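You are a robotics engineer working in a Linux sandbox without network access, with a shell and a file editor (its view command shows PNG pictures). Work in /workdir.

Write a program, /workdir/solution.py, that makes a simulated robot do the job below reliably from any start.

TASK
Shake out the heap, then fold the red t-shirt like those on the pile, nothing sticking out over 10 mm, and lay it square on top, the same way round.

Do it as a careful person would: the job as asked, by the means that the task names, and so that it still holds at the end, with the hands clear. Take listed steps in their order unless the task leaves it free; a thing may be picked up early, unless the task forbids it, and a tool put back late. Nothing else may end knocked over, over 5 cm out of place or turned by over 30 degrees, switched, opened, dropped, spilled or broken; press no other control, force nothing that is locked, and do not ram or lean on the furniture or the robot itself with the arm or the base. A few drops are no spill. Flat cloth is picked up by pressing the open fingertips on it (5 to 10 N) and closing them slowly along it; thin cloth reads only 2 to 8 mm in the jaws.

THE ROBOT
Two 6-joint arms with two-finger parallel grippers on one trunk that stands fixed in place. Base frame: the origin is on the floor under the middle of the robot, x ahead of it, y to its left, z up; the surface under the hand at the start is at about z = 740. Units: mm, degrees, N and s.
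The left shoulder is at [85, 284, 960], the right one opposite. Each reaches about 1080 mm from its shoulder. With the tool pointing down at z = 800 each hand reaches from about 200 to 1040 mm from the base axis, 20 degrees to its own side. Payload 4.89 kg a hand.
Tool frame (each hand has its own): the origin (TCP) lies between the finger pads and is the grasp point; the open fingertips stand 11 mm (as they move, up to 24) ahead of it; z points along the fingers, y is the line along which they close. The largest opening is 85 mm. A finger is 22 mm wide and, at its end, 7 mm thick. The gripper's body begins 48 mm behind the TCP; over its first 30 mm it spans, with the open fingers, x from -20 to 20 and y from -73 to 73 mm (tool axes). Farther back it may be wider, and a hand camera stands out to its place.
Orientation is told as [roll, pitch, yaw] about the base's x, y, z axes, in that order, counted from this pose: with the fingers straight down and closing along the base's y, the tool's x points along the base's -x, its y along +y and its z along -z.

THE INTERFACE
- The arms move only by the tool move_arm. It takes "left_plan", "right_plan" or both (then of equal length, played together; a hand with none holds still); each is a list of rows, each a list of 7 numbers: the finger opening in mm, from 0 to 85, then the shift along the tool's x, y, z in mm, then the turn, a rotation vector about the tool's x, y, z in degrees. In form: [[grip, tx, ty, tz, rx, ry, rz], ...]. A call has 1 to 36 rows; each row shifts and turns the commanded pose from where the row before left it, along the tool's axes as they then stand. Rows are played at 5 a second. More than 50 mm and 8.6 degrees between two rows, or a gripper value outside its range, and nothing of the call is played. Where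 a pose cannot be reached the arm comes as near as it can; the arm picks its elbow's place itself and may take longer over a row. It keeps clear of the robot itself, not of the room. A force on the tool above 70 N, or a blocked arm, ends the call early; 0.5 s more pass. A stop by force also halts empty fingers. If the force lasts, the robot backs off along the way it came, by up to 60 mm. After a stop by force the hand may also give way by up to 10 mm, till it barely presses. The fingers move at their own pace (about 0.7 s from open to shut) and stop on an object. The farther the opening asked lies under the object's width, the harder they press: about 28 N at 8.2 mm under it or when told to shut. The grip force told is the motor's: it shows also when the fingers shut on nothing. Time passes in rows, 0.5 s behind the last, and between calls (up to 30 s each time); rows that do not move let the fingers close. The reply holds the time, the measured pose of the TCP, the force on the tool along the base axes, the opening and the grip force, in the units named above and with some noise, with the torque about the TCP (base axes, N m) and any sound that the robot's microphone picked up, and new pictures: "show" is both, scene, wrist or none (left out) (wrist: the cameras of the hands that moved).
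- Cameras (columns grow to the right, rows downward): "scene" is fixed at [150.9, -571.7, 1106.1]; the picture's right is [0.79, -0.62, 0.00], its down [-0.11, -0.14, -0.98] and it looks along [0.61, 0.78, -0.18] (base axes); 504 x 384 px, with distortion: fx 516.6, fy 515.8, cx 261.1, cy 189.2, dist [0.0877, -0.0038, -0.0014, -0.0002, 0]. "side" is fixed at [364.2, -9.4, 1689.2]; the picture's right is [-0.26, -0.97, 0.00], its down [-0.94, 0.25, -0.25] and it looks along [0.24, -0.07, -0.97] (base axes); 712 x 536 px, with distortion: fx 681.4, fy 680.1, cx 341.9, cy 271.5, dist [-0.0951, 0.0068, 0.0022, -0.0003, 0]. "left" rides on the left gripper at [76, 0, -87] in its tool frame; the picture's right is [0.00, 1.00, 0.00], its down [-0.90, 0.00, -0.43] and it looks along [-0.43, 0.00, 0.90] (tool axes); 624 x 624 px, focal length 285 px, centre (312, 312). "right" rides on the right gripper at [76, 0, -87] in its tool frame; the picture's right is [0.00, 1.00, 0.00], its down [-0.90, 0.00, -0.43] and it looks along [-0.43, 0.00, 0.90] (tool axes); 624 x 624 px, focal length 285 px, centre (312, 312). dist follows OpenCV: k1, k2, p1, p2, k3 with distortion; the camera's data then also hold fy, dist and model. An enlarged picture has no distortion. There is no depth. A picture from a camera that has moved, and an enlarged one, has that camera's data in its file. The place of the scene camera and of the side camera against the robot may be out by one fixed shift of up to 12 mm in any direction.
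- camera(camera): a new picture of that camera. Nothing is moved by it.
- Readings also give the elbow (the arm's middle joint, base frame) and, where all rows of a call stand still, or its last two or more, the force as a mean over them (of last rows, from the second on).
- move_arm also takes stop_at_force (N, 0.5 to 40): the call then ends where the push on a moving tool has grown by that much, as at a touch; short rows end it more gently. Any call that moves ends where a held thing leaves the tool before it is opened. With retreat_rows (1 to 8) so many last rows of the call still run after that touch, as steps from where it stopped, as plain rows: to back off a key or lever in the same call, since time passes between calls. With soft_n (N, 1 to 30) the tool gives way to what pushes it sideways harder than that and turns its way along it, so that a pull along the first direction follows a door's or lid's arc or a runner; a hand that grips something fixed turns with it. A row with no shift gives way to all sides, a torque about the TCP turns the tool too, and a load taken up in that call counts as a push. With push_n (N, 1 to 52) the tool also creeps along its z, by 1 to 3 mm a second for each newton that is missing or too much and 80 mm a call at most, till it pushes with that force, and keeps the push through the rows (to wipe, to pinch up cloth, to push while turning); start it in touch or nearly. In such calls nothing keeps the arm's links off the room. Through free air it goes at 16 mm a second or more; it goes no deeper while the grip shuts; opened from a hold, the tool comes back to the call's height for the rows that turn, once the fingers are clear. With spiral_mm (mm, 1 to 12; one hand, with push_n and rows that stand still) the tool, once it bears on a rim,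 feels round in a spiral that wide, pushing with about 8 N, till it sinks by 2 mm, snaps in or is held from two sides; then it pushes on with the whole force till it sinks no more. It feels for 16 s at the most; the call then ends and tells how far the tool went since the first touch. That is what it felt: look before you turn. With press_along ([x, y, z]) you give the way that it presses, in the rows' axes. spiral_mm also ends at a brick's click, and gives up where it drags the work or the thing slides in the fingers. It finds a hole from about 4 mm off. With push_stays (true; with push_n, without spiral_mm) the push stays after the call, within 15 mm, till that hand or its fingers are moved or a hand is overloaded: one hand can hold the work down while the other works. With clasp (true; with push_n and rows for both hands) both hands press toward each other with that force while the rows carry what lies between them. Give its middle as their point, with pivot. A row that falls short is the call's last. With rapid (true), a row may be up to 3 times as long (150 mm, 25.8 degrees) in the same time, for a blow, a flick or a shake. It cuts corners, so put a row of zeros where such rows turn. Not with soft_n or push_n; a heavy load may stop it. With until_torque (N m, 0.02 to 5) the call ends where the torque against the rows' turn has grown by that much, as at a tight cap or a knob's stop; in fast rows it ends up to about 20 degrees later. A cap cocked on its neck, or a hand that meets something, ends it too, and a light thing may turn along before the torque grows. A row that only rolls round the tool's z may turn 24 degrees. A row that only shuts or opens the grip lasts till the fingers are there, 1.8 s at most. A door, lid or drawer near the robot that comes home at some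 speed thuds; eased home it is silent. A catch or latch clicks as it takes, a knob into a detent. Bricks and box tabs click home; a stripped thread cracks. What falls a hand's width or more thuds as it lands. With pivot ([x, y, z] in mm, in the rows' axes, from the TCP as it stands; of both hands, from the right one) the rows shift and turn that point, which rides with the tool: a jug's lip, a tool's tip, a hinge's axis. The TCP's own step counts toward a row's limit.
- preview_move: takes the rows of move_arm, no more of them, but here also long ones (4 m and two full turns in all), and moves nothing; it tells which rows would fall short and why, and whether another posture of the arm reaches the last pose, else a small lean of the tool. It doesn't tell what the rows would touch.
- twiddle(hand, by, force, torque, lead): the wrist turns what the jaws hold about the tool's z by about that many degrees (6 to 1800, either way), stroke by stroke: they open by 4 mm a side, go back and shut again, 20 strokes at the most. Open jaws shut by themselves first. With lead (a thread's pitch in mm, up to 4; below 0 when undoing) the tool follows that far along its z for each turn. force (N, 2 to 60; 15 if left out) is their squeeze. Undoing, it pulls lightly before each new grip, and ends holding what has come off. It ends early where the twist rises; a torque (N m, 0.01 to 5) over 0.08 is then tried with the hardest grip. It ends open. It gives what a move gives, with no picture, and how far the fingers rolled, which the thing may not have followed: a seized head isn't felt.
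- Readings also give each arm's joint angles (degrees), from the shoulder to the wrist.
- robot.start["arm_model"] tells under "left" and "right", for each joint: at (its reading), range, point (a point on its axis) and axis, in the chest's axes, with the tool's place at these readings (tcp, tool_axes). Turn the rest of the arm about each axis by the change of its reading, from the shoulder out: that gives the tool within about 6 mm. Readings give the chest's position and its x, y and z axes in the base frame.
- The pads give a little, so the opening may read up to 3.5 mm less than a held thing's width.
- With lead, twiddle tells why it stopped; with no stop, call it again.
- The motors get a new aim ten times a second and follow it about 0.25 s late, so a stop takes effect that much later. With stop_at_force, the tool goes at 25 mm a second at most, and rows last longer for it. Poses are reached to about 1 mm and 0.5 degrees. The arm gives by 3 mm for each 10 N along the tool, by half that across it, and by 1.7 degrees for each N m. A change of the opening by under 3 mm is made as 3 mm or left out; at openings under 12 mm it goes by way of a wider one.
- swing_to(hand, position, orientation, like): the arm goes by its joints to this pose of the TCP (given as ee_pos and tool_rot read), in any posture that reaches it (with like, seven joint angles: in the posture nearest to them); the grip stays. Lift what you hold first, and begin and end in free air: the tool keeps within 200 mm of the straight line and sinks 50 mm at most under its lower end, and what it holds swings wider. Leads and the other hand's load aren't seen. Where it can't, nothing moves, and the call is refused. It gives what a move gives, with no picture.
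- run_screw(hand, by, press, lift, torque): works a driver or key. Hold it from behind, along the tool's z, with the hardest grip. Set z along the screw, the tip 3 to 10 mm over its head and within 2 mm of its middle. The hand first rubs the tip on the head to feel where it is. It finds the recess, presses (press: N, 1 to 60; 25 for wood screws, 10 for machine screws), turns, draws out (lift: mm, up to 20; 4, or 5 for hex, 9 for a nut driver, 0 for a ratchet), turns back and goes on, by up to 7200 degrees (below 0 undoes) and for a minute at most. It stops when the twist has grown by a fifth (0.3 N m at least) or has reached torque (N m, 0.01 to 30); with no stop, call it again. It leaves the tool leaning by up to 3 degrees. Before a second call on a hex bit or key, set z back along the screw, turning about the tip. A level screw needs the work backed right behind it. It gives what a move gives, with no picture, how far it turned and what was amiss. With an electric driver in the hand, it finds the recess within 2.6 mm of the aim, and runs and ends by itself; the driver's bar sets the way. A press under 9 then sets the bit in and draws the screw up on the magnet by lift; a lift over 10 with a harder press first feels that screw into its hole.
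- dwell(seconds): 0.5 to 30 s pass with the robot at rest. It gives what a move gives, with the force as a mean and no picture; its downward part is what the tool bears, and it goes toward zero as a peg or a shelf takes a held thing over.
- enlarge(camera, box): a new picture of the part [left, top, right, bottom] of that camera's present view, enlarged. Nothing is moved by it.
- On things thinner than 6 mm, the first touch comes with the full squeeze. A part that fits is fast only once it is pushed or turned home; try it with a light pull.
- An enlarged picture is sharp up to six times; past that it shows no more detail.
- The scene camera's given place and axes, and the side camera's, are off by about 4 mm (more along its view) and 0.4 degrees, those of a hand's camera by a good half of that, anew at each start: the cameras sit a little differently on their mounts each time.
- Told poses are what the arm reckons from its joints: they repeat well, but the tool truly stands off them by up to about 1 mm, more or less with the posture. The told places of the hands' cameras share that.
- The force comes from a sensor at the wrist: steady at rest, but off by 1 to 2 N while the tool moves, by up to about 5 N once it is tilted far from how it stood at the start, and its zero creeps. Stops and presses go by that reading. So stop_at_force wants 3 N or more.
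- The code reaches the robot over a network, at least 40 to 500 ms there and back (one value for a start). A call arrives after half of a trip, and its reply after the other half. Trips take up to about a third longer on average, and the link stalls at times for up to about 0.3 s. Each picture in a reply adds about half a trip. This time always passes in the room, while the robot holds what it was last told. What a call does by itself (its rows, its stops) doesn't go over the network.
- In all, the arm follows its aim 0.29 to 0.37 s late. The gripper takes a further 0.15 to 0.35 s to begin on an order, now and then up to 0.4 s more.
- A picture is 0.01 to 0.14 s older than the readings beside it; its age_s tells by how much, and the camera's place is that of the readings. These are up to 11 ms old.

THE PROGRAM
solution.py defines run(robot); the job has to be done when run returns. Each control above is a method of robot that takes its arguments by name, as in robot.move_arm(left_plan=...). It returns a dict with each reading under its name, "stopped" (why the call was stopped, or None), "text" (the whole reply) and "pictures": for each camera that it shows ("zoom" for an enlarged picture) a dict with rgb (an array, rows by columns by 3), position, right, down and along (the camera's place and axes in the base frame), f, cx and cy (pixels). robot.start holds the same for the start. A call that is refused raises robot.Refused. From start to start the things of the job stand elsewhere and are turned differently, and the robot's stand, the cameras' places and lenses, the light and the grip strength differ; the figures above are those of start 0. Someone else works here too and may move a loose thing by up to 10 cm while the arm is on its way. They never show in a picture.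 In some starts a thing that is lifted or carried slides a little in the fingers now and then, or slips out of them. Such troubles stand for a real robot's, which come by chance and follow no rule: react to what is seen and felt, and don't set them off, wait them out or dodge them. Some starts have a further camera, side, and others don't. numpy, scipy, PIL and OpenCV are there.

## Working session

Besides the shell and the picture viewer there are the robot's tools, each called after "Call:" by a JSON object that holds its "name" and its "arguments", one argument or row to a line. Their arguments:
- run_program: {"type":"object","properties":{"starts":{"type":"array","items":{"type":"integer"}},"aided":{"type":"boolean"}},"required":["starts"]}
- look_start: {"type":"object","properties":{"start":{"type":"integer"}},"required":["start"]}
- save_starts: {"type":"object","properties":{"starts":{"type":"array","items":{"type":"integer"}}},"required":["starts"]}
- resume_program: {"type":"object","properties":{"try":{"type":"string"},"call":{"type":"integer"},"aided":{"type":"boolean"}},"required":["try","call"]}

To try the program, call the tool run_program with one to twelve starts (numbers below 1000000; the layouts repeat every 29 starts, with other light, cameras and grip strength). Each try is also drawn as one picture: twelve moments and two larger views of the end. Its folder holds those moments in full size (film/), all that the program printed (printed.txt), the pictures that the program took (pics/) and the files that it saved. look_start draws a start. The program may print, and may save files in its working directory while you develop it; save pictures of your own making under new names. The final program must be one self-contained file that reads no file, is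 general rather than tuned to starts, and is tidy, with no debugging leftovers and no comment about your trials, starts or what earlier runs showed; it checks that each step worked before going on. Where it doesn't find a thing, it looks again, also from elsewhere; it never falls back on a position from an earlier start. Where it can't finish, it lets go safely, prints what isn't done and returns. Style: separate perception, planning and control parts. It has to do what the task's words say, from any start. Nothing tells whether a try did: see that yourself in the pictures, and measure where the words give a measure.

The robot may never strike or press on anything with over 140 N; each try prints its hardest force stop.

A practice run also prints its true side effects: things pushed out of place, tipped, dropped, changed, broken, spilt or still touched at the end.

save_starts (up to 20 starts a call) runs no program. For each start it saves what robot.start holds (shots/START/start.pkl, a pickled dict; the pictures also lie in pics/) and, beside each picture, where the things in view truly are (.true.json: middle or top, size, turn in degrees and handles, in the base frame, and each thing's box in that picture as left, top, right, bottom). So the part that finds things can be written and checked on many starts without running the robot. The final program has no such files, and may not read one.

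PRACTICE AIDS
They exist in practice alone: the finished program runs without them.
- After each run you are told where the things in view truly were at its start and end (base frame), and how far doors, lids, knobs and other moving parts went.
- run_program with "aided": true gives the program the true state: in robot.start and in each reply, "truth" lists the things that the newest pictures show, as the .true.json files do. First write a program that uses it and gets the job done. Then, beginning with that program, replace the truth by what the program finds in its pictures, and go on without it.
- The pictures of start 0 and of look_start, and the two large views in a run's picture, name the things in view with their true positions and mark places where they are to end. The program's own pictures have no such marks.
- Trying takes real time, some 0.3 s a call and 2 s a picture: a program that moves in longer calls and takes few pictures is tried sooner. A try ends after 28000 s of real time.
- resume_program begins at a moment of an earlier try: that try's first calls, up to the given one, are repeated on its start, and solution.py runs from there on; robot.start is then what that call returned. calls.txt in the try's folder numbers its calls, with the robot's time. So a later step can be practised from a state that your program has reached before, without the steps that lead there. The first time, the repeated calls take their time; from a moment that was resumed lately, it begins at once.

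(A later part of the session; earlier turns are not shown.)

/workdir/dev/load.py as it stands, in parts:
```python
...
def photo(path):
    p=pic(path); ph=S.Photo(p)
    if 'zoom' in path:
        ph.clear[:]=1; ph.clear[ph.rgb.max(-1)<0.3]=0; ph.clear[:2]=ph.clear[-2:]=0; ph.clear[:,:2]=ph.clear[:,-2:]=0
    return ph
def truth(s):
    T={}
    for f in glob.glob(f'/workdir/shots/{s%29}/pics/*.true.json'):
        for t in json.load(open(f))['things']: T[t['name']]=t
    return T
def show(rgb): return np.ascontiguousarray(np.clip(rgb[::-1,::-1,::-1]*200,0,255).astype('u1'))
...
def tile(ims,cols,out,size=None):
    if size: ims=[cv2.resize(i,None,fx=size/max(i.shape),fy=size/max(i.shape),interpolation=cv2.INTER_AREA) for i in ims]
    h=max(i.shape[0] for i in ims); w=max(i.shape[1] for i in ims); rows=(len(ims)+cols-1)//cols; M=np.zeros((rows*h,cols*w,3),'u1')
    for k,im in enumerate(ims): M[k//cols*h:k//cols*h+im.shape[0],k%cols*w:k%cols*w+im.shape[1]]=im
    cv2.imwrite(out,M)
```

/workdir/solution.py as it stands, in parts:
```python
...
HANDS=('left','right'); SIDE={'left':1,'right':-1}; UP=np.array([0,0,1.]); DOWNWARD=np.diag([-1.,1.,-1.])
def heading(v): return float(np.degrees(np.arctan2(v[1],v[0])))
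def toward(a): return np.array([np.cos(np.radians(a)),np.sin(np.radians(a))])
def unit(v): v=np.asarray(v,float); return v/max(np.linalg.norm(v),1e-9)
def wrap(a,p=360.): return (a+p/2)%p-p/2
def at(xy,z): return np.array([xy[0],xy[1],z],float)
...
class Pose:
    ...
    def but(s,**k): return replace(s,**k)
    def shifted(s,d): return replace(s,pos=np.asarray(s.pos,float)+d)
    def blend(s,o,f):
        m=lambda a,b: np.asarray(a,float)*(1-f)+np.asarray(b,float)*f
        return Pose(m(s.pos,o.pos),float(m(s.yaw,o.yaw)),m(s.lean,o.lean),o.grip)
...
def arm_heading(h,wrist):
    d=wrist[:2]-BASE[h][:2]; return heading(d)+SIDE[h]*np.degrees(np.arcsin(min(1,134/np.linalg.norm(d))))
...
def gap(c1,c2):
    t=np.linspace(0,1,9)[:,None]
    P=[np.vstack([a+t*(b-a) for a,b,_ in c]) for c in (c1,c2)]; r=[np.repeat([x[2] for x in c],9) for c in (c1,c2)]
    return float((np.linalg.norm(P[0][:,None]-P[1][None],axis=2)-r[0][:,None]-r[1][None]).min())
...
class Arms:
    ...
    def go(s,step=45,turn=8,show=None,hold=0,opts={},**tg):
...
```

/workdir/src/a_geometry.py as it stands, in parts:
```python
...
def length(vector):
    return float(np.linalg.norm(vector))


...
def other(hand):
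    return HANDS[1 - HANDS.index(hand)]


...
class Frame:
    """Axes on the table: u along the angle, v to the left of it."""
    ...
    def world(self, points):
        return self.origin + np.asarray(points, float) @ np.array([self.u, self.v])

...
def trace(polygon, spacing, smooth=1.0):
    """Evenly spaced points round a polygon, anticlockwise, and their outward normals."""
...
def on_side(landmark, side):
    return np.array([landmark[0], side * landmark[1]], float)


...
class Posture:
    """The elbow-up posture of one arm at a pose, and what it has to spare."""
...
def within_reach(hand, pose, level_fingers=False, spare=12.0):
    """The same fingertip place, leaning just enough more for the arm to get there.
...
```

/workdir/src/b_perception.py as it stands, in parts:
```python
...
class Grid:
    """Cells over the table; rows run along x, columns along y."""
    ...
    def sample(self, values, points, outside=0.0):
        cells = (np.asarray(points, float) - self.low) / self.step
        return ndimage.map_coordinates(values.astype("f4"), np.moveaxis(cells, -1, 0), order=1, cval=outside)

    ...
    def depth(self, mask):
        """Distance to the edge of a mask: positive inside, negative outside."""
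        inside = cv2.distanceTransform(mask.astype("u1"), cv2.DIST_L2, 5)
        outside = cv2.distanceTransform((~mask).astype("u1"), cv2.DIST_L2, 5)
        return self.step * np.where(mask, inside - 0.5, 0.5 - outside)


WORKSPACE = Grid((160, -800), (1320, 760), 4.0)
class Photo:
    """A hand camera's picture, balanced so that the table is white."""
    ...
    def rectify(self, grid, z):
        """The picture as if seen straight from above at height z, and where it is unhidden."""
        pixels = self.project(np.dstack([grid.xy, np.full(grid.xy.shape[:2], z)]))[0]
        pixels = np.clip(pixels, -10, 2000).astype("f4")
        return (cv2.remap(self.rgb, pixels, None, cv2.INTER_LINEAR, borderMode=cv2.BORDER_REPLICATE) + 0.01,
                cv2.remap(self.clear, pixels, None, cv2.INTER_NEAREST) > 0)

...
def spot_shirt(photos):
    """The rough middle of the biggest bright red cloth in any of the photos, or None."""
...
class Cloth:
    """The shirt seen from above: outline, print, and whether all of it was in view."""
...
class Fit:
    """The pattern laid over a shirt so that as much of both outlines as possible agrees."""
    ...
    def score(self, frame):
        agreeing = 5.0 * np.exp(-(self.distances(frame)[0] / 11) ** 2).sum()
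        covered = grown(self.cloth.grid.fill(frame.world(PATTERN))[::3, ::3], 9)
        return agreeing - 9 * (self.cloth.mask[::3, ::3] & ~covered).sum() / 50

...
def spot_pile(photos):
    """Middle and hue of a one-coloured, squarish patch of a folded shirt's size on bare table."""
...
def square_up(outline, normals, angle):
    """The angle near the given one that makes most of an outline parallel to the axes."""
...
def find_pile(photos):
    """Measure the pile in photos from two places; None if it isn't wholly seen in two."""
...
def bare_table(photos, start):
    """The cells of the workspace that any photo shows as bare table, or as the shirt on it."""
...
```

View /workdir/dev/a.png

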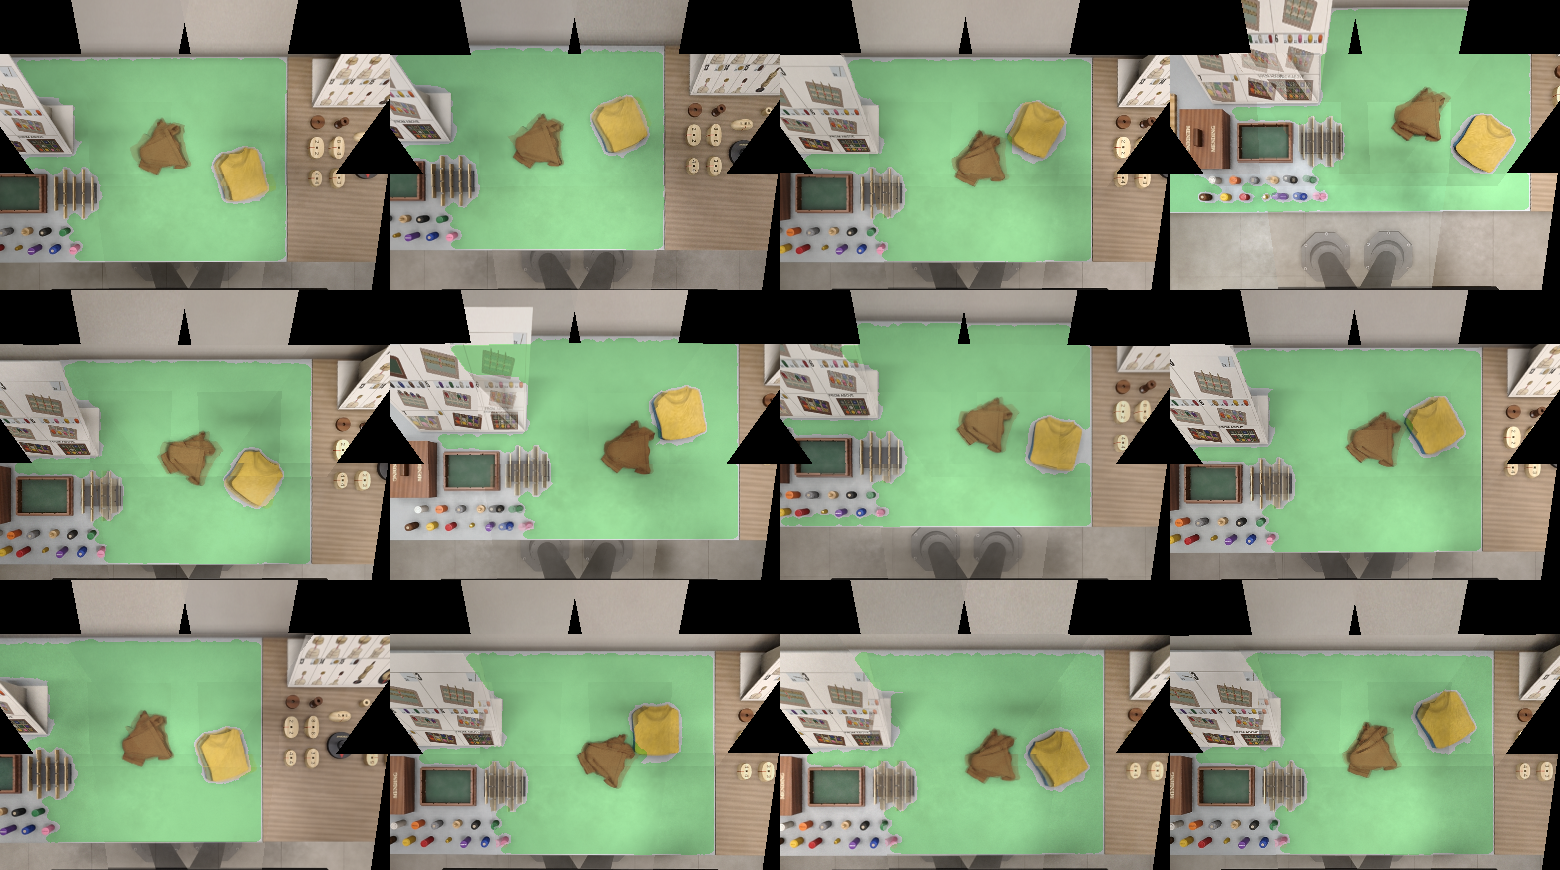

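```bash
cd /workdir/src; cat >> b_perception.py <<'EOF'


class Room:
    """How far each place on the table is from other things and from the table's edges."""

    def __init__(self, free):
        self.front = float(np.percentile(WORKSPACE.xy[free][:, 0], 0.3))
        self.table = WORKSPACE.depth(free)
        self.air = WORKSPACE.depth(free | (WORKSPACE.xy[..., 0] < self.front + 16))

    def on_table(self, points):
        return WORKSPACE.sample(self.table, points, -100.0)

    def over_table(self, points):
        return WORKSPACE.sample(self.air, np.maximum(points, WORKSPACE.low), -100.0)


def find_cuffs(cloth):
    """Frames at the ends of sleeves that stick out of the shirt, u outward, the clearest first."""
    shape = np.array([(-14, -43), (-8, -43), (-2, -42)] + [(0, v) for v in range(-38, 39, 4)]
                     + [(-2, 42), (-8, 43), (-14, 43)], float)
    steps = np.r_[0, np.cumsum(np.linalg.norm(np.diff(shape, axis=0), axis=1))]
    outline, found = cloth.outline, []
    model = (shape - shape.mean(axis=0)) @ [1, 1j]
    for index, scale in itertools.product(range(len(outline)), (0.92, 1.0, 1.06)):
        points = outline[np.round(index + scale * (steps - steps[-1] / 2) / 2).astype(int) % len(outline)]
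        seen = (points - points.mean(axis=0)) @ [1, 1j]
        turn = np.vdot(model, seen)
        error = np.abs(seen - scale * model * turn / abs(turn))
        found.append((np.sqrt(np.mean(error ** 4)) ** 0.5, Frame(outline[index], np.degrees(np.angle(turn)))))
    cuffs = []
    for error, frame in sorted(found, key=lambda item: item[0]):
        if error < 4.0 and all(length(frame.origin - cuff.origin) > 60 for cuff in cuffs):
            cuffs.append(frame)
    return cuffs
EOF
cat > c_planning.py <<'EOF'


# ======================================================================================
# Planning
# ======================================================================================

@dataclass(frozen=True)
class Hold:
    """A pinch across an edge: one finger so deep on the cloth, the other on the table outside."""
    edge: np.ndarray
    inward: np.ndarray
    depth: float = 22.0
    opening: float = 32.0

    @property
    def point(self):
        return self.edge + self.depth * self.inward

    def pose(self, z=TABLE + 5, lean=0.0):
        middle = self.point - self.opening / 2 * self.inward
        return Pose(at(middle, z), heading(self.inward) - 90, -lean * self.inward, self.opening)


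def assign(tracks):
    """Share tracks out to the hands.  Returns ({hand: poses}, margin); below 0 it can't be done."""
    options = {}
    for (number, track), hand, flip in itertools.product(enumerate(tracks), HANDS, range(-540, 541, 180)):
        if max(abs(pose.yaw + flip) for pose in track) > 235:
            continue
        poses = [within_reach(hand, pose.but(yaw=pose.yaw + flip), level_fingers=k == 0)
                 for k, pose in enumerate(track)]
        postures = [Posture(hand, pose) for pose in poses]
        margin = min(min(10 * p.reach, 10 * p.from_trunk, 4 * p.twist, 4 * p.above_table) for p in postures)
        strain = [np.subtract(a.lean, b.lean) for a, b in zip(poses, track)]
        cost = (abs(strain[0] @ toward(poses[0].yaw + 90)) * 4 + length(strain[0]) + length(strain[-1]) / 2
                + abs(poses[0].yaw) / 15)
        options.setdefault((number, hand), []).append((poses, postures, margin, cost))
    best = (-np.inf, {}, -1000.0)
    for hands in itertools.permutations(HANDS, len(tracks)):
        for choice in itertools.product(*[options.get(key, []) for key in enumerate(hands)]):
            margin = min(option[2] for option in choice)
            if len(choice) == 2:
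                margin = min([margin] + [a.gap(b) for a, b in zip(choice[0][1], choice[1][1])])
            worth = min(margin, 70) + 5 * min(margin, 10) - sum(option[3] for option in choice)
            if worth > best[0]:
                best = (worth, {hand: option[0] for hand, option in zip(hands, choice)}, margin)
    return best[1:]


def lookout(hand, target, height):
    """A pose from which the hand's camera looks down on the target, a little from its own side."""
    ideal = target + np.array([-0.07 * height, 140.0 * SIDE[hand]])
    for retreat in range(0, 700, 15):
        place = ideal + retreat * unit(ARM_BASE[hand][:2] - ideal)
        off = np.degrees(np.arctan2(target - place, height))
        lean = -np.array([off[0] - 4, off[1] - np.clip(off[1], -14, 14)])
        pose = Pose(np.zeros(3), 0.0, lean, 85.0)
        pose = pose.but(tip=at(place, TABLE + height) - pose.axes() @ [76, 0, -111])
        if Posture(hand, pose).reach > 20:
            break
    return within_reach(hand, pose)


def arm_distance(hand, points):
    return np.linalg.norm(points - ARM_BASE[hand][:2], axis=-1)


@dataclass(frozen=True)
class Spread:
    """One round of lifting, shaking and laying the shirt out by drawing it over the table.

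    The footprint is how it will lie: u is the way it is drawn, the holds end at u = 0, v = offsets.
    """
    holds: tuple
    offsets: tuple
    footprint: np.ndarray
    angles: tuple
    either_way: bool = False

    @property
    def drop(self):
        return float(-self.footprint[:, 0].min())


DRAW = 70.0


def sites(room, spread):
    """For each direction the best place to lay the shirt out, the best first."""
    outline = trace(spread.footprint, 18.0)[0]
    swept = np.vstack([outline - [DRAW * part, 0] for part in (0.5, 1.0)])
    places = WORKSPACE.xy[::4, ::4][room.table[::4, ::4] > 10][:, None]
    found = []
    for angle, penalty in spread.angles:
        turn = Frame(np.zeros(2), angle)
        points = places + turn.world(outline)
        clearance = np.minimum(room.on_table(points).min(axis=1),
                               room.over_table(places + turn.world(swept)).min(axis=1) + 15)
        cost = penalty - np.minimum(clearance, 45) - 2 * np.minimum(clearance, 15)
        cost += np.maximum(340 - points[..., 0].min(axis=1), 0)
        distances = np.array([arm_distance(hand, points) for hand in HANDS])
        cost += 0.5 * np.maximum(distances.min(axis=0).max(axis=1) - 850, 0)
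        cost += 0.5 * np.maximum(330 - distances.min(axis=(0, 2)), 0)
        if len(spread.holds) == 2:
            cost += 0.15 * np.maximum(distances.max(axis=(0, 2)) - 880, 0)
        start = places[:, 0] - (spread.drop + DRAW) * turn.u
        cost += 0.3 * np.maximum(np.min([arm_distance(hand, start) for hand in HANDS], axis=0) - 820, 0)
        found.append((cost.min(), Frame(places[cost.argmin(), 0], angle)))
    return [frame for _, frame in sorted(found, key=lambda item: item[0])]


def spread_tracks(spread, site, offsets):
    """Key poses of each hold: pinch, lift, hang over the site, start of the draw, down."""
    points = np.array([hold.point for hold in spread.holds])
    ends = site.world([(0, offset) for offset in offsets])
    if len(points) == 2:
        turn = wrap(heading(ends[0] - ends[1]) - heading(points[0] - points[1]))
    else:
        turn = wrap(site.angle - heading(spread.holds[0].inward), 180)
    high = TABLE + spread.drop + 55
    middle = site.world((-spread.drop / 2, 0))
    draw = spread.drop + DRAW
    while min(site.world((-draw, offset))[0] for offset in offsets) < 290:
        draw -= 5
    tracks = []
    for hold, end in zip(spread.holds, ends):
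        pinch = hold.pose()
        hanging = end - site.origin
        halfway = Frame(np.zeros(2), -turn / 2).world(hanging)
        track = [pinch, Pose(pinch.tip + 70 * UP, pinch.yaw),
                 Pose(at((points.mean(axis=0) + middle) / 2 + halfway, high - 40), pinch.yaw + turn / 2),
                 Pose(at(middle + hanging, high), pinch.yaw + turn),
                 Pose(at(end - draw * site.u, high - 25), pinch.yaw + turn),
                 Pose(at(end - 50 * site.u, TABLE + 48), pinch.yaw + turn, 12 * site.u),
                 Pose(at(end, TABLE + 16), pinch.yaw + turn, 25 * site.u)]
        tracks.append(track)
    return tracks


def plan_spread(room, spread):
    """Returns ({hand: key poses}, site), or None if the arms can't do this round anywhere."""
    orders = [spread.offsets] + ([spread.offsets[::-1]] if spread.either_way else [])
    for site, offsets in itertools.product(sites(room, spread)[:6], orders):
        plan, margin = assign(spread_tracks(spread, site, offsets))
        if margin > 8:
            return plan, site
    return None


def fan(*middles, spread=30, step=10):
    return tuple((middle + off, 0.3 * abs(off)) for middle in middles for off in range(-spread, spread + 1, step))


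def farthest(cloth, direction, near=None, radius=np.inf):
    """The point of the outline that reaches farthest in a direction, near a place if one is given."""
    points = cloth.outline
    if near is not None:
        points = points[np.linalg.norm(points - near, axis=1) < radius]
    return points[np.argmax(points @ direction)] if len(points) else None


def edge_along(cloth, point, outward):
    """Where a ray from a point of the shirt leaves it."""
    ray = point + np.arange(0, 300.0)[:, None] * outward
    inside = np.nonzero(cloth.grid.sample(cloth.mask, ray) > 0.5)[0]
    if not len(inside):
        return np.array(point, float)
    gaps = np.nonzero(np.diff(inside) > 3)[0]
    return ray[inside[gaps[0]] if len(gaps) else inside[-1]]


def tip_hold(cloth, tip):
    """A hold on a point that sticks out, the jaws closing toward the cloth behind it."""
    near = cloth.points[np.linalg.norm(cloth.points - tip, axis=1) < 35]
    return Hold(tip, unit(near.mean(axis=0) - tip), 26, 36)


def cuff_hold(cuff):
    return Hold(cuff.origin, -cuff.u, 18, 30)


def corner_hold(cloth, corner, outward, sideways, inset=15.0, **size):
    """A hold across the edge that faces outward, next to the corner it makes with the sideways edge."""
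    side = edge_along(cloth, corner - 22 * outward - 40 * sideways, sideways)
    return Hold(edge_along(cloth, side - inset * sideways - 15 * outward, outward), -outward, **size)


def hem_corners(fit):
    """Both corners of the hem if they lie bare about where the pattern has them, else None."""
    corners = []
    for side in (1, -1):
        expected = fit.frame.world(on_side(HEM, side))
        corner = farthest(fit.cloth, unit(fit.frame.u + side * fit.frame.v), expected, 70)
        if corner is None or length(corner - expected) > 45:
            return None
        corners.append(corner)
    return corners if 230 < length(corners[0] - corners[1]) < 305 else None


def hem_spread(fit, corners, angles):
    """Take the hem by its corners and lay the shirt on its face."""
    across = unit(corners[0] - corners[1])
    outward = np.array([across[1], -across[0]])
    holds = tuple(corner_hold(fit.cloth, corner, outward, side * across) for corner, side in zip(corners, (1, -1)))
    slack = np.clip(2 * HEM[1] - length(corners[0] - corners[1]), 0, 30)
    half = (length(holds[0].point - holds[1].point) + slack) / 2 * (1 if fit.cloth.print is None else -1)
    return Spread(holds, (half, -half), PATTERN - [HEM[0] - holds[0].depth, 0], angles)


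def single_spread(hold):
    footprint = np.array([(20, 45), (-440, 110), (-440, -110), (20, -45)], float)
    return Spread((hold,), (0.0,), footprint, fan(0, 180, spread=45, step=15))


def pair_spread(holds, span, drop):
    half = span / 2
    footprint = np.array([(25, half + 20), (-90, half + 10), (-110, 160), (-drop, 150), (-drop, -150),
                          (-110, -160), (-90, -half - 10), (25, -half - 20)], float)
    return Spread(tuple(holds), (half, -half), footprint, fan(180), either_way=True)


def fold_track(hold, goal, height, end_z, lean=35.0):
    """Carry a held edge over in an arc and set it down at the goal."""
    pinch = hold.pose()
    start, way = pinch.tip[:2], unit(goal - hold.point)
    track = [pinch]
    for part, rise, tilt in ((0.14, 0.5, 0.0), (0.32, 0.88, 0.1), (0.5, 1.0, 0.3), (0.7, 0.88, 0.6),
                             (0.88, 0.5, 0.9), (1.0, 0.0, 1.0)):
        z = pinch.tip[2] + part * (end_z - pinch.tip[2]) + rise * height
        track.append(Pose(at(start + part * (goal - start), z), pinch.yaw, tilt * lean * way))
    return track


def side_fold_tracks(cloth, frame, side, half_width):
    """Fold one side, with its sleeve, onto the back.  The hem end is made a little narrower."""
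    outward = side * frame.v
    local = frame.local(cloth.outline)
    upper = local[local[:, 0] < 200]
    tip = upper[np.argmax(side * upper[:, 1])]
    inside = frame.local(cloth.points)
    section = inside[(np.abs(side * inside[:, 1] - (side * tip[1] - 18)) < 3) & (inside[:, 0] < 220)]
    level = np.clip(tip[0], section[:, 0].min() + 12, section[:, 0].max() - 12)
    hem = frame.local(edge_along(cloth, frame.world((300, side * 110)), frame.u))[0]
    tracks = []
    for u, fold in ((level, half_width), (hem - 15, half_width - 4)):
        hold = Hold(edge_along(cloth, frame.world((u, side * 100)), outward), -outward)
        radius = side * frame.local(hold.point)[1] - fold
        goal = frame.world((u, side * (fold - radius + 7)))
        tracks.append(fold_track(hold, goal, min(radius + 5, 0.6 * radius + 20), TABLE + 18))
    return tracks


def half_fold_tracks(cloth, frame, top_length):
    """Bring the shoulders over to the hem, so that the front lies on top."""
    hem = [frame.local(edge_along(cloth, frame.world((300, v)), frame.u))[0] for v in (-55, 0, 55)]
    sides = [frame.local(edge_along(cloth, frame.world((np.mean(hem) - 40, 0)), side * frame.v))[1] for side in (1, -1)]
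    holds = [corner_hold(cloth, frame.world(on_side(SHOULDER, side)), -frame.u, side * frame.v, 16, depth=28, opening=38)
             for side in (1, -1)]
    held = frame.local([hold.point for hold in holds])
    shift = np.mean(sides) - held[:, 1].mean()
    crease = top_length + 6
    return [fold_track(hold, frame.world((2 * crease - u - 12, v + shift)), 115, TABLE + 28)
            for hold, (u, v) in zip(holds, held)]


def transfer_tracks(cloth, frame, size, pile):
    """Take the packet by all its layers beside the shoulders and draw it onto the pile."""
    level = size[0] / 2 - 48
    turn = wrap(pile.frame.angle - frame.angle)
    drop = level + size[0] / 2
    holds = [Hold(edge_along(cloth, frame.world((level, 0)), side * frame.v), -side * frame.v, 30, 46) for side in (1, -1)]
    tracks = []
    for hold, side in zip(holds, (1, -1)):
        pinch = hold.pose(TABLE + 12, 16)
        v = frame.local(hold.point)[1] + 3 * side
        out = side * pile.frame.v

        def over_pile(u, z, lean):
            return Pose(at(pile.frame.world((u, v)), pile.top + z), pinch.yaw + turn, lean * out)

        tracks.append([pinch,
                       Pose(at(frame.world((level - 15, v)), TABLE + 80), pinch.yaw, 22 * side * frame.v),
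                       Pose(at(frame.world((level - 70, v)), pile.top + drop + 30), pinch.yaw, 25 * side * frame.v),
                       over_pile(-size[0] / 2 - 15, drop + 30, 25),
                       over_pile(-size[0] / 2 + 10, drop - 15, 25),
                       over_pile(level - 45, 62, 30),
                       over_pile(level, 18, 35)])
    return tracks
EOF
cat > d_control.py <<'EOF'


# ======================================================================================
# Control
# ======================================================================================

class Mishap(Exception):
    """A step didn't go as planned."""


class Hands:
    """Moves the two hands along poses and keeps their latest readings."""

    def __init__(self, robot):
        self.robot, self.reading = robot, robot.start
        self.grip = {hand: 85.0 for hand in HANDS}

    def pose(self, hand):
        axes = Rotation.from_euler("xyz", self.reading[hand + "_tool_rot"], degrees=True).as_matrix() @ POINTING_DOWN
        tip = np.array(self.reading[hand + "_ee_pos"], float) + FINGERTIP * axes[:, 2]
        back = -axes[:, 2]
        lean = unit(back[:2]) * np.degrees(np.arccos(np.clip(back[2], -1, 1)))
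        yaw = heading(Rotation.from_rotvec([lean[1], -lean[0], 0], degrees=True).apply(-axes[:, 0]))
        bearing = arm_heading(hand, tip + TOOL_LENGTH * back)
        return Pose(tip, bearing + wrap(yaw - bearing), lean, self.grip[hand])

    @staticmethod
    def row(start, goal):
        axes = start.axes()
        turn = Rotation.from_matrix(axes.T @ goal.axes()).as_rotvec(degrees=True)
        return [float(value) for value in (goal.grip, *(axes.T @ (goal.tcp() - start.tcp())), *turn)]

    def split(self, keys, step):
        """Steps through the key poses, short enough for one row each; the hands keep in time."""
        here = {hand: self.pose(hand) for hand in keys}
        paths = {hand: [] for hand in keys}
        for k in range(max(len(poses) for poses in keys.values())):
            goal = {hand: poses[min(k, len(poses) - 1)] for hand, poses in keys.items()}
            rows = np.array([self.row(here[hand], goal[hand]) for hand in keys])
            turn = max(abs(goal[hand].yaw - here[hand].yaw) for hand in keys)
            count = int(np.ceil(max(0.5, np.linalg.norm(rows[:, 1:4], axis=1).max() / step,
                                    np.linalg.norm(rows[:, 4:], axis=1).max() / 8, turn / 8)))
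            for hand in keys:
                paths[hand] += [here[hand].blend(goal[hand], (n + 1) / count) for n in range(count)]
            here = goal
        return paths

    def play(self, paths, **options):
        """Play one pose a row.  Raises Mishap if the hands are stopped or don't arrive."""
        count = max(len(path) for path in paths.values())
        for first in range(0, count, 36):
            part = {hand: path[first:first + 36] for hand, path in paths.items()}
            plans = {hand + "_plan": [self.row(a, b) for a, b in zip([self.pose(hand)] + path, path)]
                     for hand, path in part.items()}
            try:
                self.reading = self.robot.move_arm(**plans, **options)
            except self.robot.Refused as refusal:
                raise Mishap(f"a move was refused ({refusal})") from refusal
            log_move(self, part, options)
            self.grip.update({hand: path[-1].grip for hand, path in part.items()})
            if self.reading["stopped"]:
                raise Mishap(self.reading["stopped"])
            if "push_n" not in options and any(length(self.pose(hand).tip - path[-1].tip) > 20
                                               for hand, path in part.items()):
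                raise Mishap("a hand fell short of its goal")

    def move(self, keys, step=46.0, rest=0, **options):
        paths = self.split(keys, step)
        paths = self.split({hand: [within_reach(hand, pose, spare=4.0) for pose in path]
                            for hand, path in paths.items()}, 49.0)
        self.play({hand: path + path[-1:] * rest for hand, path in paths.items()}, **options)

    def least_gap(self, keys):
        paths = self.split(keys, 46.0)
        count = len(next(iter(paths.values())))
        return min(Posture("left", paths["left"][k] if "left" in paths else self.pose("left")).gap(
            Posture("right", paths["right"][k] if "right" in paths else self.pose("right"))) for k in range(count))

    def travel(self, goals, then=None, **options):
        """Bring the empty hands to their goals, above the things on the table and past each other."""
        def raised(pose, z):
            return pose.but(tip=at(pose.tip, max(pose.tip[2], z)))

        start = {hand: raised(self.pose(hand), TABLE + 110) for hand in HANDS}
        goals = {hand: goals.get(hand) or Pose(at((480, 400 * SIDE[hand]), TABLE + 380), grip=85.0) for hand in HANDS}
        apart = {hand: start[hand].blend(goals[hand], 0.5).shifted([0, 130 * SIDE[hand], 60]) for hand in HANDS}
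        routes = [{hand: [start[hand], goals[hand]] for hand in HANDS},
                  {hand: [start[hand], raised(apart[hand], TABLE + 300), goals[hand]] for hand in HANDS}]
        routes += [{first: [start[first], goals[first], goals[first]],
                    other(first): [start[other(first)], start[other(first)], goals[other(first)]]} for first in HANDS]
        route = max(routes, key=lambda keys: min(self.least_gap(keys), 20))
        self.move({hand: route[hand] + (then or {}).get(hand, []) for hand in HANDS}, **options)

    def photos(self, goals):
        self.travel(goals, rest=1, show="wrist")
        return [Photo(self.reading["pictures"][hand], Posture(other(hand), self.pose(other(hand)))) for hand in HANDS]

    def pinch(self, poses, force=7.0):
        """Press the open fingertips on the cloth and shut them."""
        def touching(pose):
            axes = pose.axes()
            return pose.shifted(UP * (11 * abs(axes[2, 0]) + pose.grip / 2 * abs(axes[2, 1])))

        poses = {hand: touching(pose) for hand, pose in poses.items()}
        self.travel({hand: pose.shifted(90 * UP) for hand, pose in poses.items()},
                    {hand: [pose.shifted(18 * UP), pose] for hand, pose in poses.items()})
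        self.play({hand: [self.pose(hand)] * 4 for hand in poses}, push_n=force, **SHOW())
        self.play({hand: [self.pose(hand).but(grip=0.0)] for hand in poses}, **SHOW())

    def release(self, hands, opening=26.0):
        """Open a little, slip the fingers out along their length and rise."""
        keys = {}
        for hand in hands:
            pose = self.pose(hand).but(grip=opening)
            out = pose.shifted(-30 * pose.axes()[:, 2])
            keys[hand] = [pose, out, out.shifted(50 * UP)]
        self.move(keys, step=30)

    def shake(self, hands, direction):
        beats = [(45, 30), (45, 30), (-45, 0), (-45, 0), (45, 30), (45, 30), (0, 0), (0, 0)]
        self.play({hand: [within_reach(hand, self.pose(hand).shifted(at(along * direction, up)), spare=4.0)
                          for along, up in beats] for hand in hands}, rapid=True, **SHOW())

    def carry(self, plan, step, opening=26.0):
        """Pinch at the first pose of each hand, follow the others and let go."""
        self.pinch({hand: poses[0] for hand, poses in plan.items()})
        self.move({hand: poses[1:] for hand, poses in plan.items()}, step, **SHOW())
        self.release(plan, opening)

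    def spread(self, plan, direction):
        """Pinch, lift, shake, draw the cloth out over the table and let go."""
        self.pinch({hand: poses[0] for hand, poses in plan.items()})
        self.move({hand: poses[1:4] for hand, poses in plan.items()})
        self.shake(plan, direction)
        self.move({hand: poses[4:] for hand, poses in plan.items()}, 42, **SHOW())
        self.release(plan)
EOF
cat > ../dev/devlog.py <<'EOF'


import time
def log(*a):
    with open('log.txt','a') as f: print(*a,file=f)
_T=[time.time()]; SHOWN=[None]
def SHOW(): return {'show':SHOWN[0]} if SHOWN[0] else {}
def log_move(s,part,options):
    r=s.reading
    log('  move',len(next(iter(part.values()))),*[k for k in options if k!='show'],'t',r['t'],'real %.0f'%(time.time()-_T[0]),(r['stopped'] or '')[:90],*[(h[0],s.pose(h).tip.round().astype(int).tolist(),round(s.pose(h).yaw),np.round(s.pose(h).lean).astype(int).tolist(),'e%.0f'%length(s.pose(h).tip-v[-1].tip),r[h+'_width'],r[h+'_force']) for h,v in part.items()]); _T[0]=time.time()
    tr=r.get('truth')
    for t in ((tr['things'] if isinstance(tr,dict) else tr) if tr else []):
        if 'red' in t['name'] and 'shirt' in t['name']: log('  TRUE',{k:t[k] for k in ('centre','own_corners','neck','lies_open','top_z')})
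_N=[0]
def dump(name,cloth,photos,z=744,marks=(),polys=()):
    g=Grid(cloth.middle-270,cloth.middle+270,1.0); rgb,seen=photos[0].rectify(g,z); b,s2=photos[-1].rectify(g,z)
    first=(seen&~s2)|(seen&(g.xy[...,1]>cloth.middle[1]))
    im=np.ascontiguousarray(np.clip(np.where(first[...,None],rgb,b)[::-1,::-1,::-1]*200,0,255).astype('u1'))
    px=lambda P:np.round((539-(np.asarray(P,float)-g.low))[...,::-1]).astype('i4')
    for P in polys: cv2.polylines(im,[px(P)],True,(255,0,0),1,cv2.LINE_AA)
    for P in marks: cv2.circle(im,tuple(int(c) for c in px(P)),4,(0,160,0),-1)
    _N[0]+=1; cv2.putText(im,'%d %s %s'%(_N[0],name,cloth.middle.round()),(4,16),0,0.5,(160,0,160),1); cv2.imwrite('v%02d.png'%_N[0],im)
EOF
cat > ../dev/mk.sh <<'EOF'
#!/bin/bash
cd /workdir; cat src/[a-z]_*.py dev/devlog.py "$@" > solution.py; python3 -c "import ast;ast.parse(open('solution.py').read())"
EOF
cat > ../dev/e8.py <<'EOF'

def look(H,target,height=480,z=744):
    photos=[]
    for _ in range(3):
        photos+=H.photos({h:lookout(h,target,height) for h in HANDS})
        c=spot_shirt(photos); cloth=Cloth(photos,c,z)
        if cloth.whole: break
        target=cloth.middle; height=max(height,480); log('not whole')
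    return cloth,photos
def survey(H):
    photos=H.photos({h:Pose(at((560,220*SIDE[h]),1140),0,(14,0),85) for h in HANDS})
    photos+=H.photos({h:Pose(at((720,220*SIDE[h]),1120),0,(-14,0),85) for h in HANDS})
    c=spot_shirt(photos); return c,Room(bare_table(photos,c)),spot_pile(photos)
def do_spread(H,room,sp,name,cloth,photos,polys=()):
    dump(name,cloth,photos,marks=[h.point for h in sp.holds],polys=polys)
    plan,site=plan_spread(room,sp); log(name,'site',site,list(plan),sp.offsets)
    H.spread(plan,site.u); return site
def do_carry(H,tracks,name,cloth,photos,step,opening=26,polys=()):
    dump(name,cloth,photos,marks=[t[k].tip[:2] for t in tracks for k in (0,-1)],polys=polys)
    plan,m=assign(tracks); log(name,list(plan),'margin',round(m)); H.carry(plan,step,opening)
def fold_all(H,cloth,photos,pile0):
    fit=Fit(cloth); frame=fit.frame; log('fit',frame,np.mean(fit.misfit<10))
    for side in (1,-1):
        do_carry(H,side_fold_tracks(cloth,frame,side,87),'side',cloth,photos,25,polys=[frame.world(PATTERN)])
        cloth,photos=look(H,frame.world((190,0)),450)
    do_carry(H,half_fold_tracks(cloth,frame,192),'half',cloth,photos,35,30,polys=[frame.world(PATTERN)])
    pile=find_pile(H.photos({h:lookout(h,pile0[0],330) for h in HANDS})); log(pile)
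    cloth,photos=look(H,frame.world((290,0)),330,750)
    f,size=square_up(cloth.outline,cloth.normals,frame.angle); log('packet',f,size)
    do_carry(H,transfer_tracks(cloth,f,size,pile),'transfer',cloth,photos,35,34)
    cloth,photos=look(H,pile.frame.origin,330,pile.top+8)
    dump('end',cloth,photos,pile.top+8,polys=[pile.corners()]); log(square_up(cloth.outline,cloth.normals,pile.frame.angle)); H.robot.camera(camera='scene')
def run(robot):
    H=Hands(robot); SHOWN[0]='both'
    c,room,pile0=survey(H); log(c,pile0,room.front)
    if robot.start['t']>1:
        cloth,photos=look(H,c); fit=Fit(cloth); log(fit.frame)
        site=do_spread(H,room,hem_spread(fit,hem_corners(fit),fan(0)),'hem',cloth,photos,[fit.frame.world(PATTERN)])
        cloth,photos=look(H,site.world((-170,0)))
        return fold_all(H,cloth,photos,pile0)
    cloth,photos=look(H,c,330); cuffs=find_cuffs(cloth); log(cuffs)
    site=do_spread(H,room,single_spread(cuff_hold(cuffs[0])),'single',cloth,photos)
    cloth,photos=look(H,site.world((-210,0))); cuffs=find_cuffs(cloth); log(cuffs)
    holds=[]
    for d in (site.u,-site.u):
        tip=farthest(cloth,d); near=[k for k in cuffs if (tip-k.origin)@d<90]
        holds.append(cuff_hold(near[0]) if near else tip_hold(cloth,tip))
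    site=do_spread(H,room,pair_spread(holds,length(holds[0].point-holds[1].point),260),'pair',cloth,photos)
    cloth,photos=look(H,site.world((-120,0))); fit=Fit(cloth); log(fit.frame,hem_corners(fit))
    dump('after',cloth,photos,polys=[fit.frame.world(PATTERN)])
EOF
cd ..; cat > dev/t8.py <<'EOF'
import sys,time,pickle; sys.path.insert(0,'dev')
from load import *
np.set_printoptions(precision=0,suppress=True)
ims=[]
def draw(cloth,ph,polys=(),marks=()):
    im=show(ph.rectify(cloth.grid,744)[0]); g=cloth.grid
    cv2.polylines(im,[px(g,cloth.outline)],True,(0,255,255),1)
    for P in polys: cv2.polylines(im,[px(g,P)],True,(255,0,0),1)
    for P in marks: cv2.circle(im,tuple(int(c) for c in px(g,P)),5,(0,160,0),-1)
    ims.append(im[110:-110,110:-110])
for s in (0,2,3,10):
    fs=sorted(f for f in glob.glob(f'runs/010_start{s}/pics/*.png') if 'left' in f or 'right' in f)
    ph=[photo(f) for f in fs[2:6]]; c=S.spot_shirt(ph); room=S.Room(S.bare_table(ph,c)); T=truth(s); y=T['folded yellow t-shirt']
    pile=S.find_pile([photo(f) for f in fs[2:]]); print(s,room.front,S.spot_pile(ph),pile and ((pile.frame.origin-y['centre'][:2]).round(),round(S.wrap(pile.frame.angle-y['yaw']-90),1),round(pile.length),round(pile.width),round(pile.top)))
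    ph=[photo(f) for f in fs[6:8]]; t=time.time(); cl=S.Cloth(ph,c,744); cu=S.find_cuffs(cl); print(cl.whole,cl.area,cu,time.time()-t)
    draw(cl,ph[0],marks=[k.origin for k in cu]); t=time.time()
    plan,site=S.plan_spread(room,S.single_spread(S.cuff_hold(cu[0]))); print(site,list(plan),time.time()-t)
for f in ['005_start21/pics/022','005_start13/pics/023','005_start22/pics/025','005_start0/pics/025','005_start9/pics/024','005_start8/pics/033','008_start21/pics/044','008_start21/pics/055']:
    ph=[photo('runs/'+f+'_zoom.png')]; c=S.spot_shirt(ph); cl=S.Cloth(ph,c,744); t=time.time(); fit=S.Fit(cl); hc=S.hem_corners(fit)
    print(f,cl.whole,cl.print,round(fit.score(fit.frame)),hc,round(time.time()-t,1)); draw(cl,ph[0],[fit.frame.world(S.PATTERN)],[k.origin for k in S.find_cuffs(cl)])
tile(ims,4,'dev/a.png',400)
EOF
python3 dev/t8.py
```

```text
0 276.0 (array([ 616., -204.]), np.float32(43.67581)) (array([-10.,  -1.]), np.float64(0.3), 172, 157, 821)
True 30119.0 [Frame(origin=array([631., 167.]), angle=np.float64(157.76551495788271)), Frame(origin=array([684., 202.]), angle=np.float64(96.64219591672985))] 0.43219852447509766
Frame(origin=array([784.,  64.]), angle=0) ['left'] 0.947516918182373
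2 276.0 (array([ 791., -262.]), np.float32(44.334427)) (array([-3., -2.]), np.float64(0.2), 192, 174, 781)
True 29850.0 [Frame(origin=array([590.,  21.]), angle=np.float64(153.99376059164322)), Frame(origin=array([645.,  53.]), angle=np.float64(92.83406233167568))] 0.42805957794189453
Frame(origin=array([784.,  64.]), angle=0) ['left'] 0.869232177734375
3 476.0 (array([ 738., -485.]), np.float32(43.31379)) (array([ 2., -0.]), np.float64(0.6), 192, 174, 775)
True 29440.0 [Frame(origin=array([ 776., -160.]), angle=np.float64(142.1753338319976)), Frame(origin=array([ 836., -139.]), angle=np.float64(82.70265564836251))] 0.4297497272491455
Frame(origin=array([ 896., -352.]), angle=-45) ['right'] 0.6996891498565674
10 224.0 (array([ 710., -298.]), np.float32(43.996033)) (array([-5., -3.]), np.float64(0.5), 190, 175, 780)
True 29196.0 [Frame(origin=array([577.,  -7.]), angle=np.float64(115.77516125651046)), Frame(origin=array([638., -12.]), angle=np.float64(59.413334536335014))] 0.3223295211791992
Frame(origin=array([784., -96.]), angle=0) ['right'] 0.8278670310974121
005_start21/pics/022 True [468.  85.] 557 None 0.2
005_start13/pics/023 True [466. 133.] 497 None 0.2
005_start22/pics/025 False None 563 None 0.2
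005_start0/pics/025 False None 549 None 0.2
005_start9/pics/024 False None 355 None 0.2
005_start8/pics/033 False None 261 None 0.2
008_start21/pics/044 True None 884 [array([719., 288.]), array([698.,  15.])] 0.2
008_start21/pics/055 True None 364 None 0.2
```

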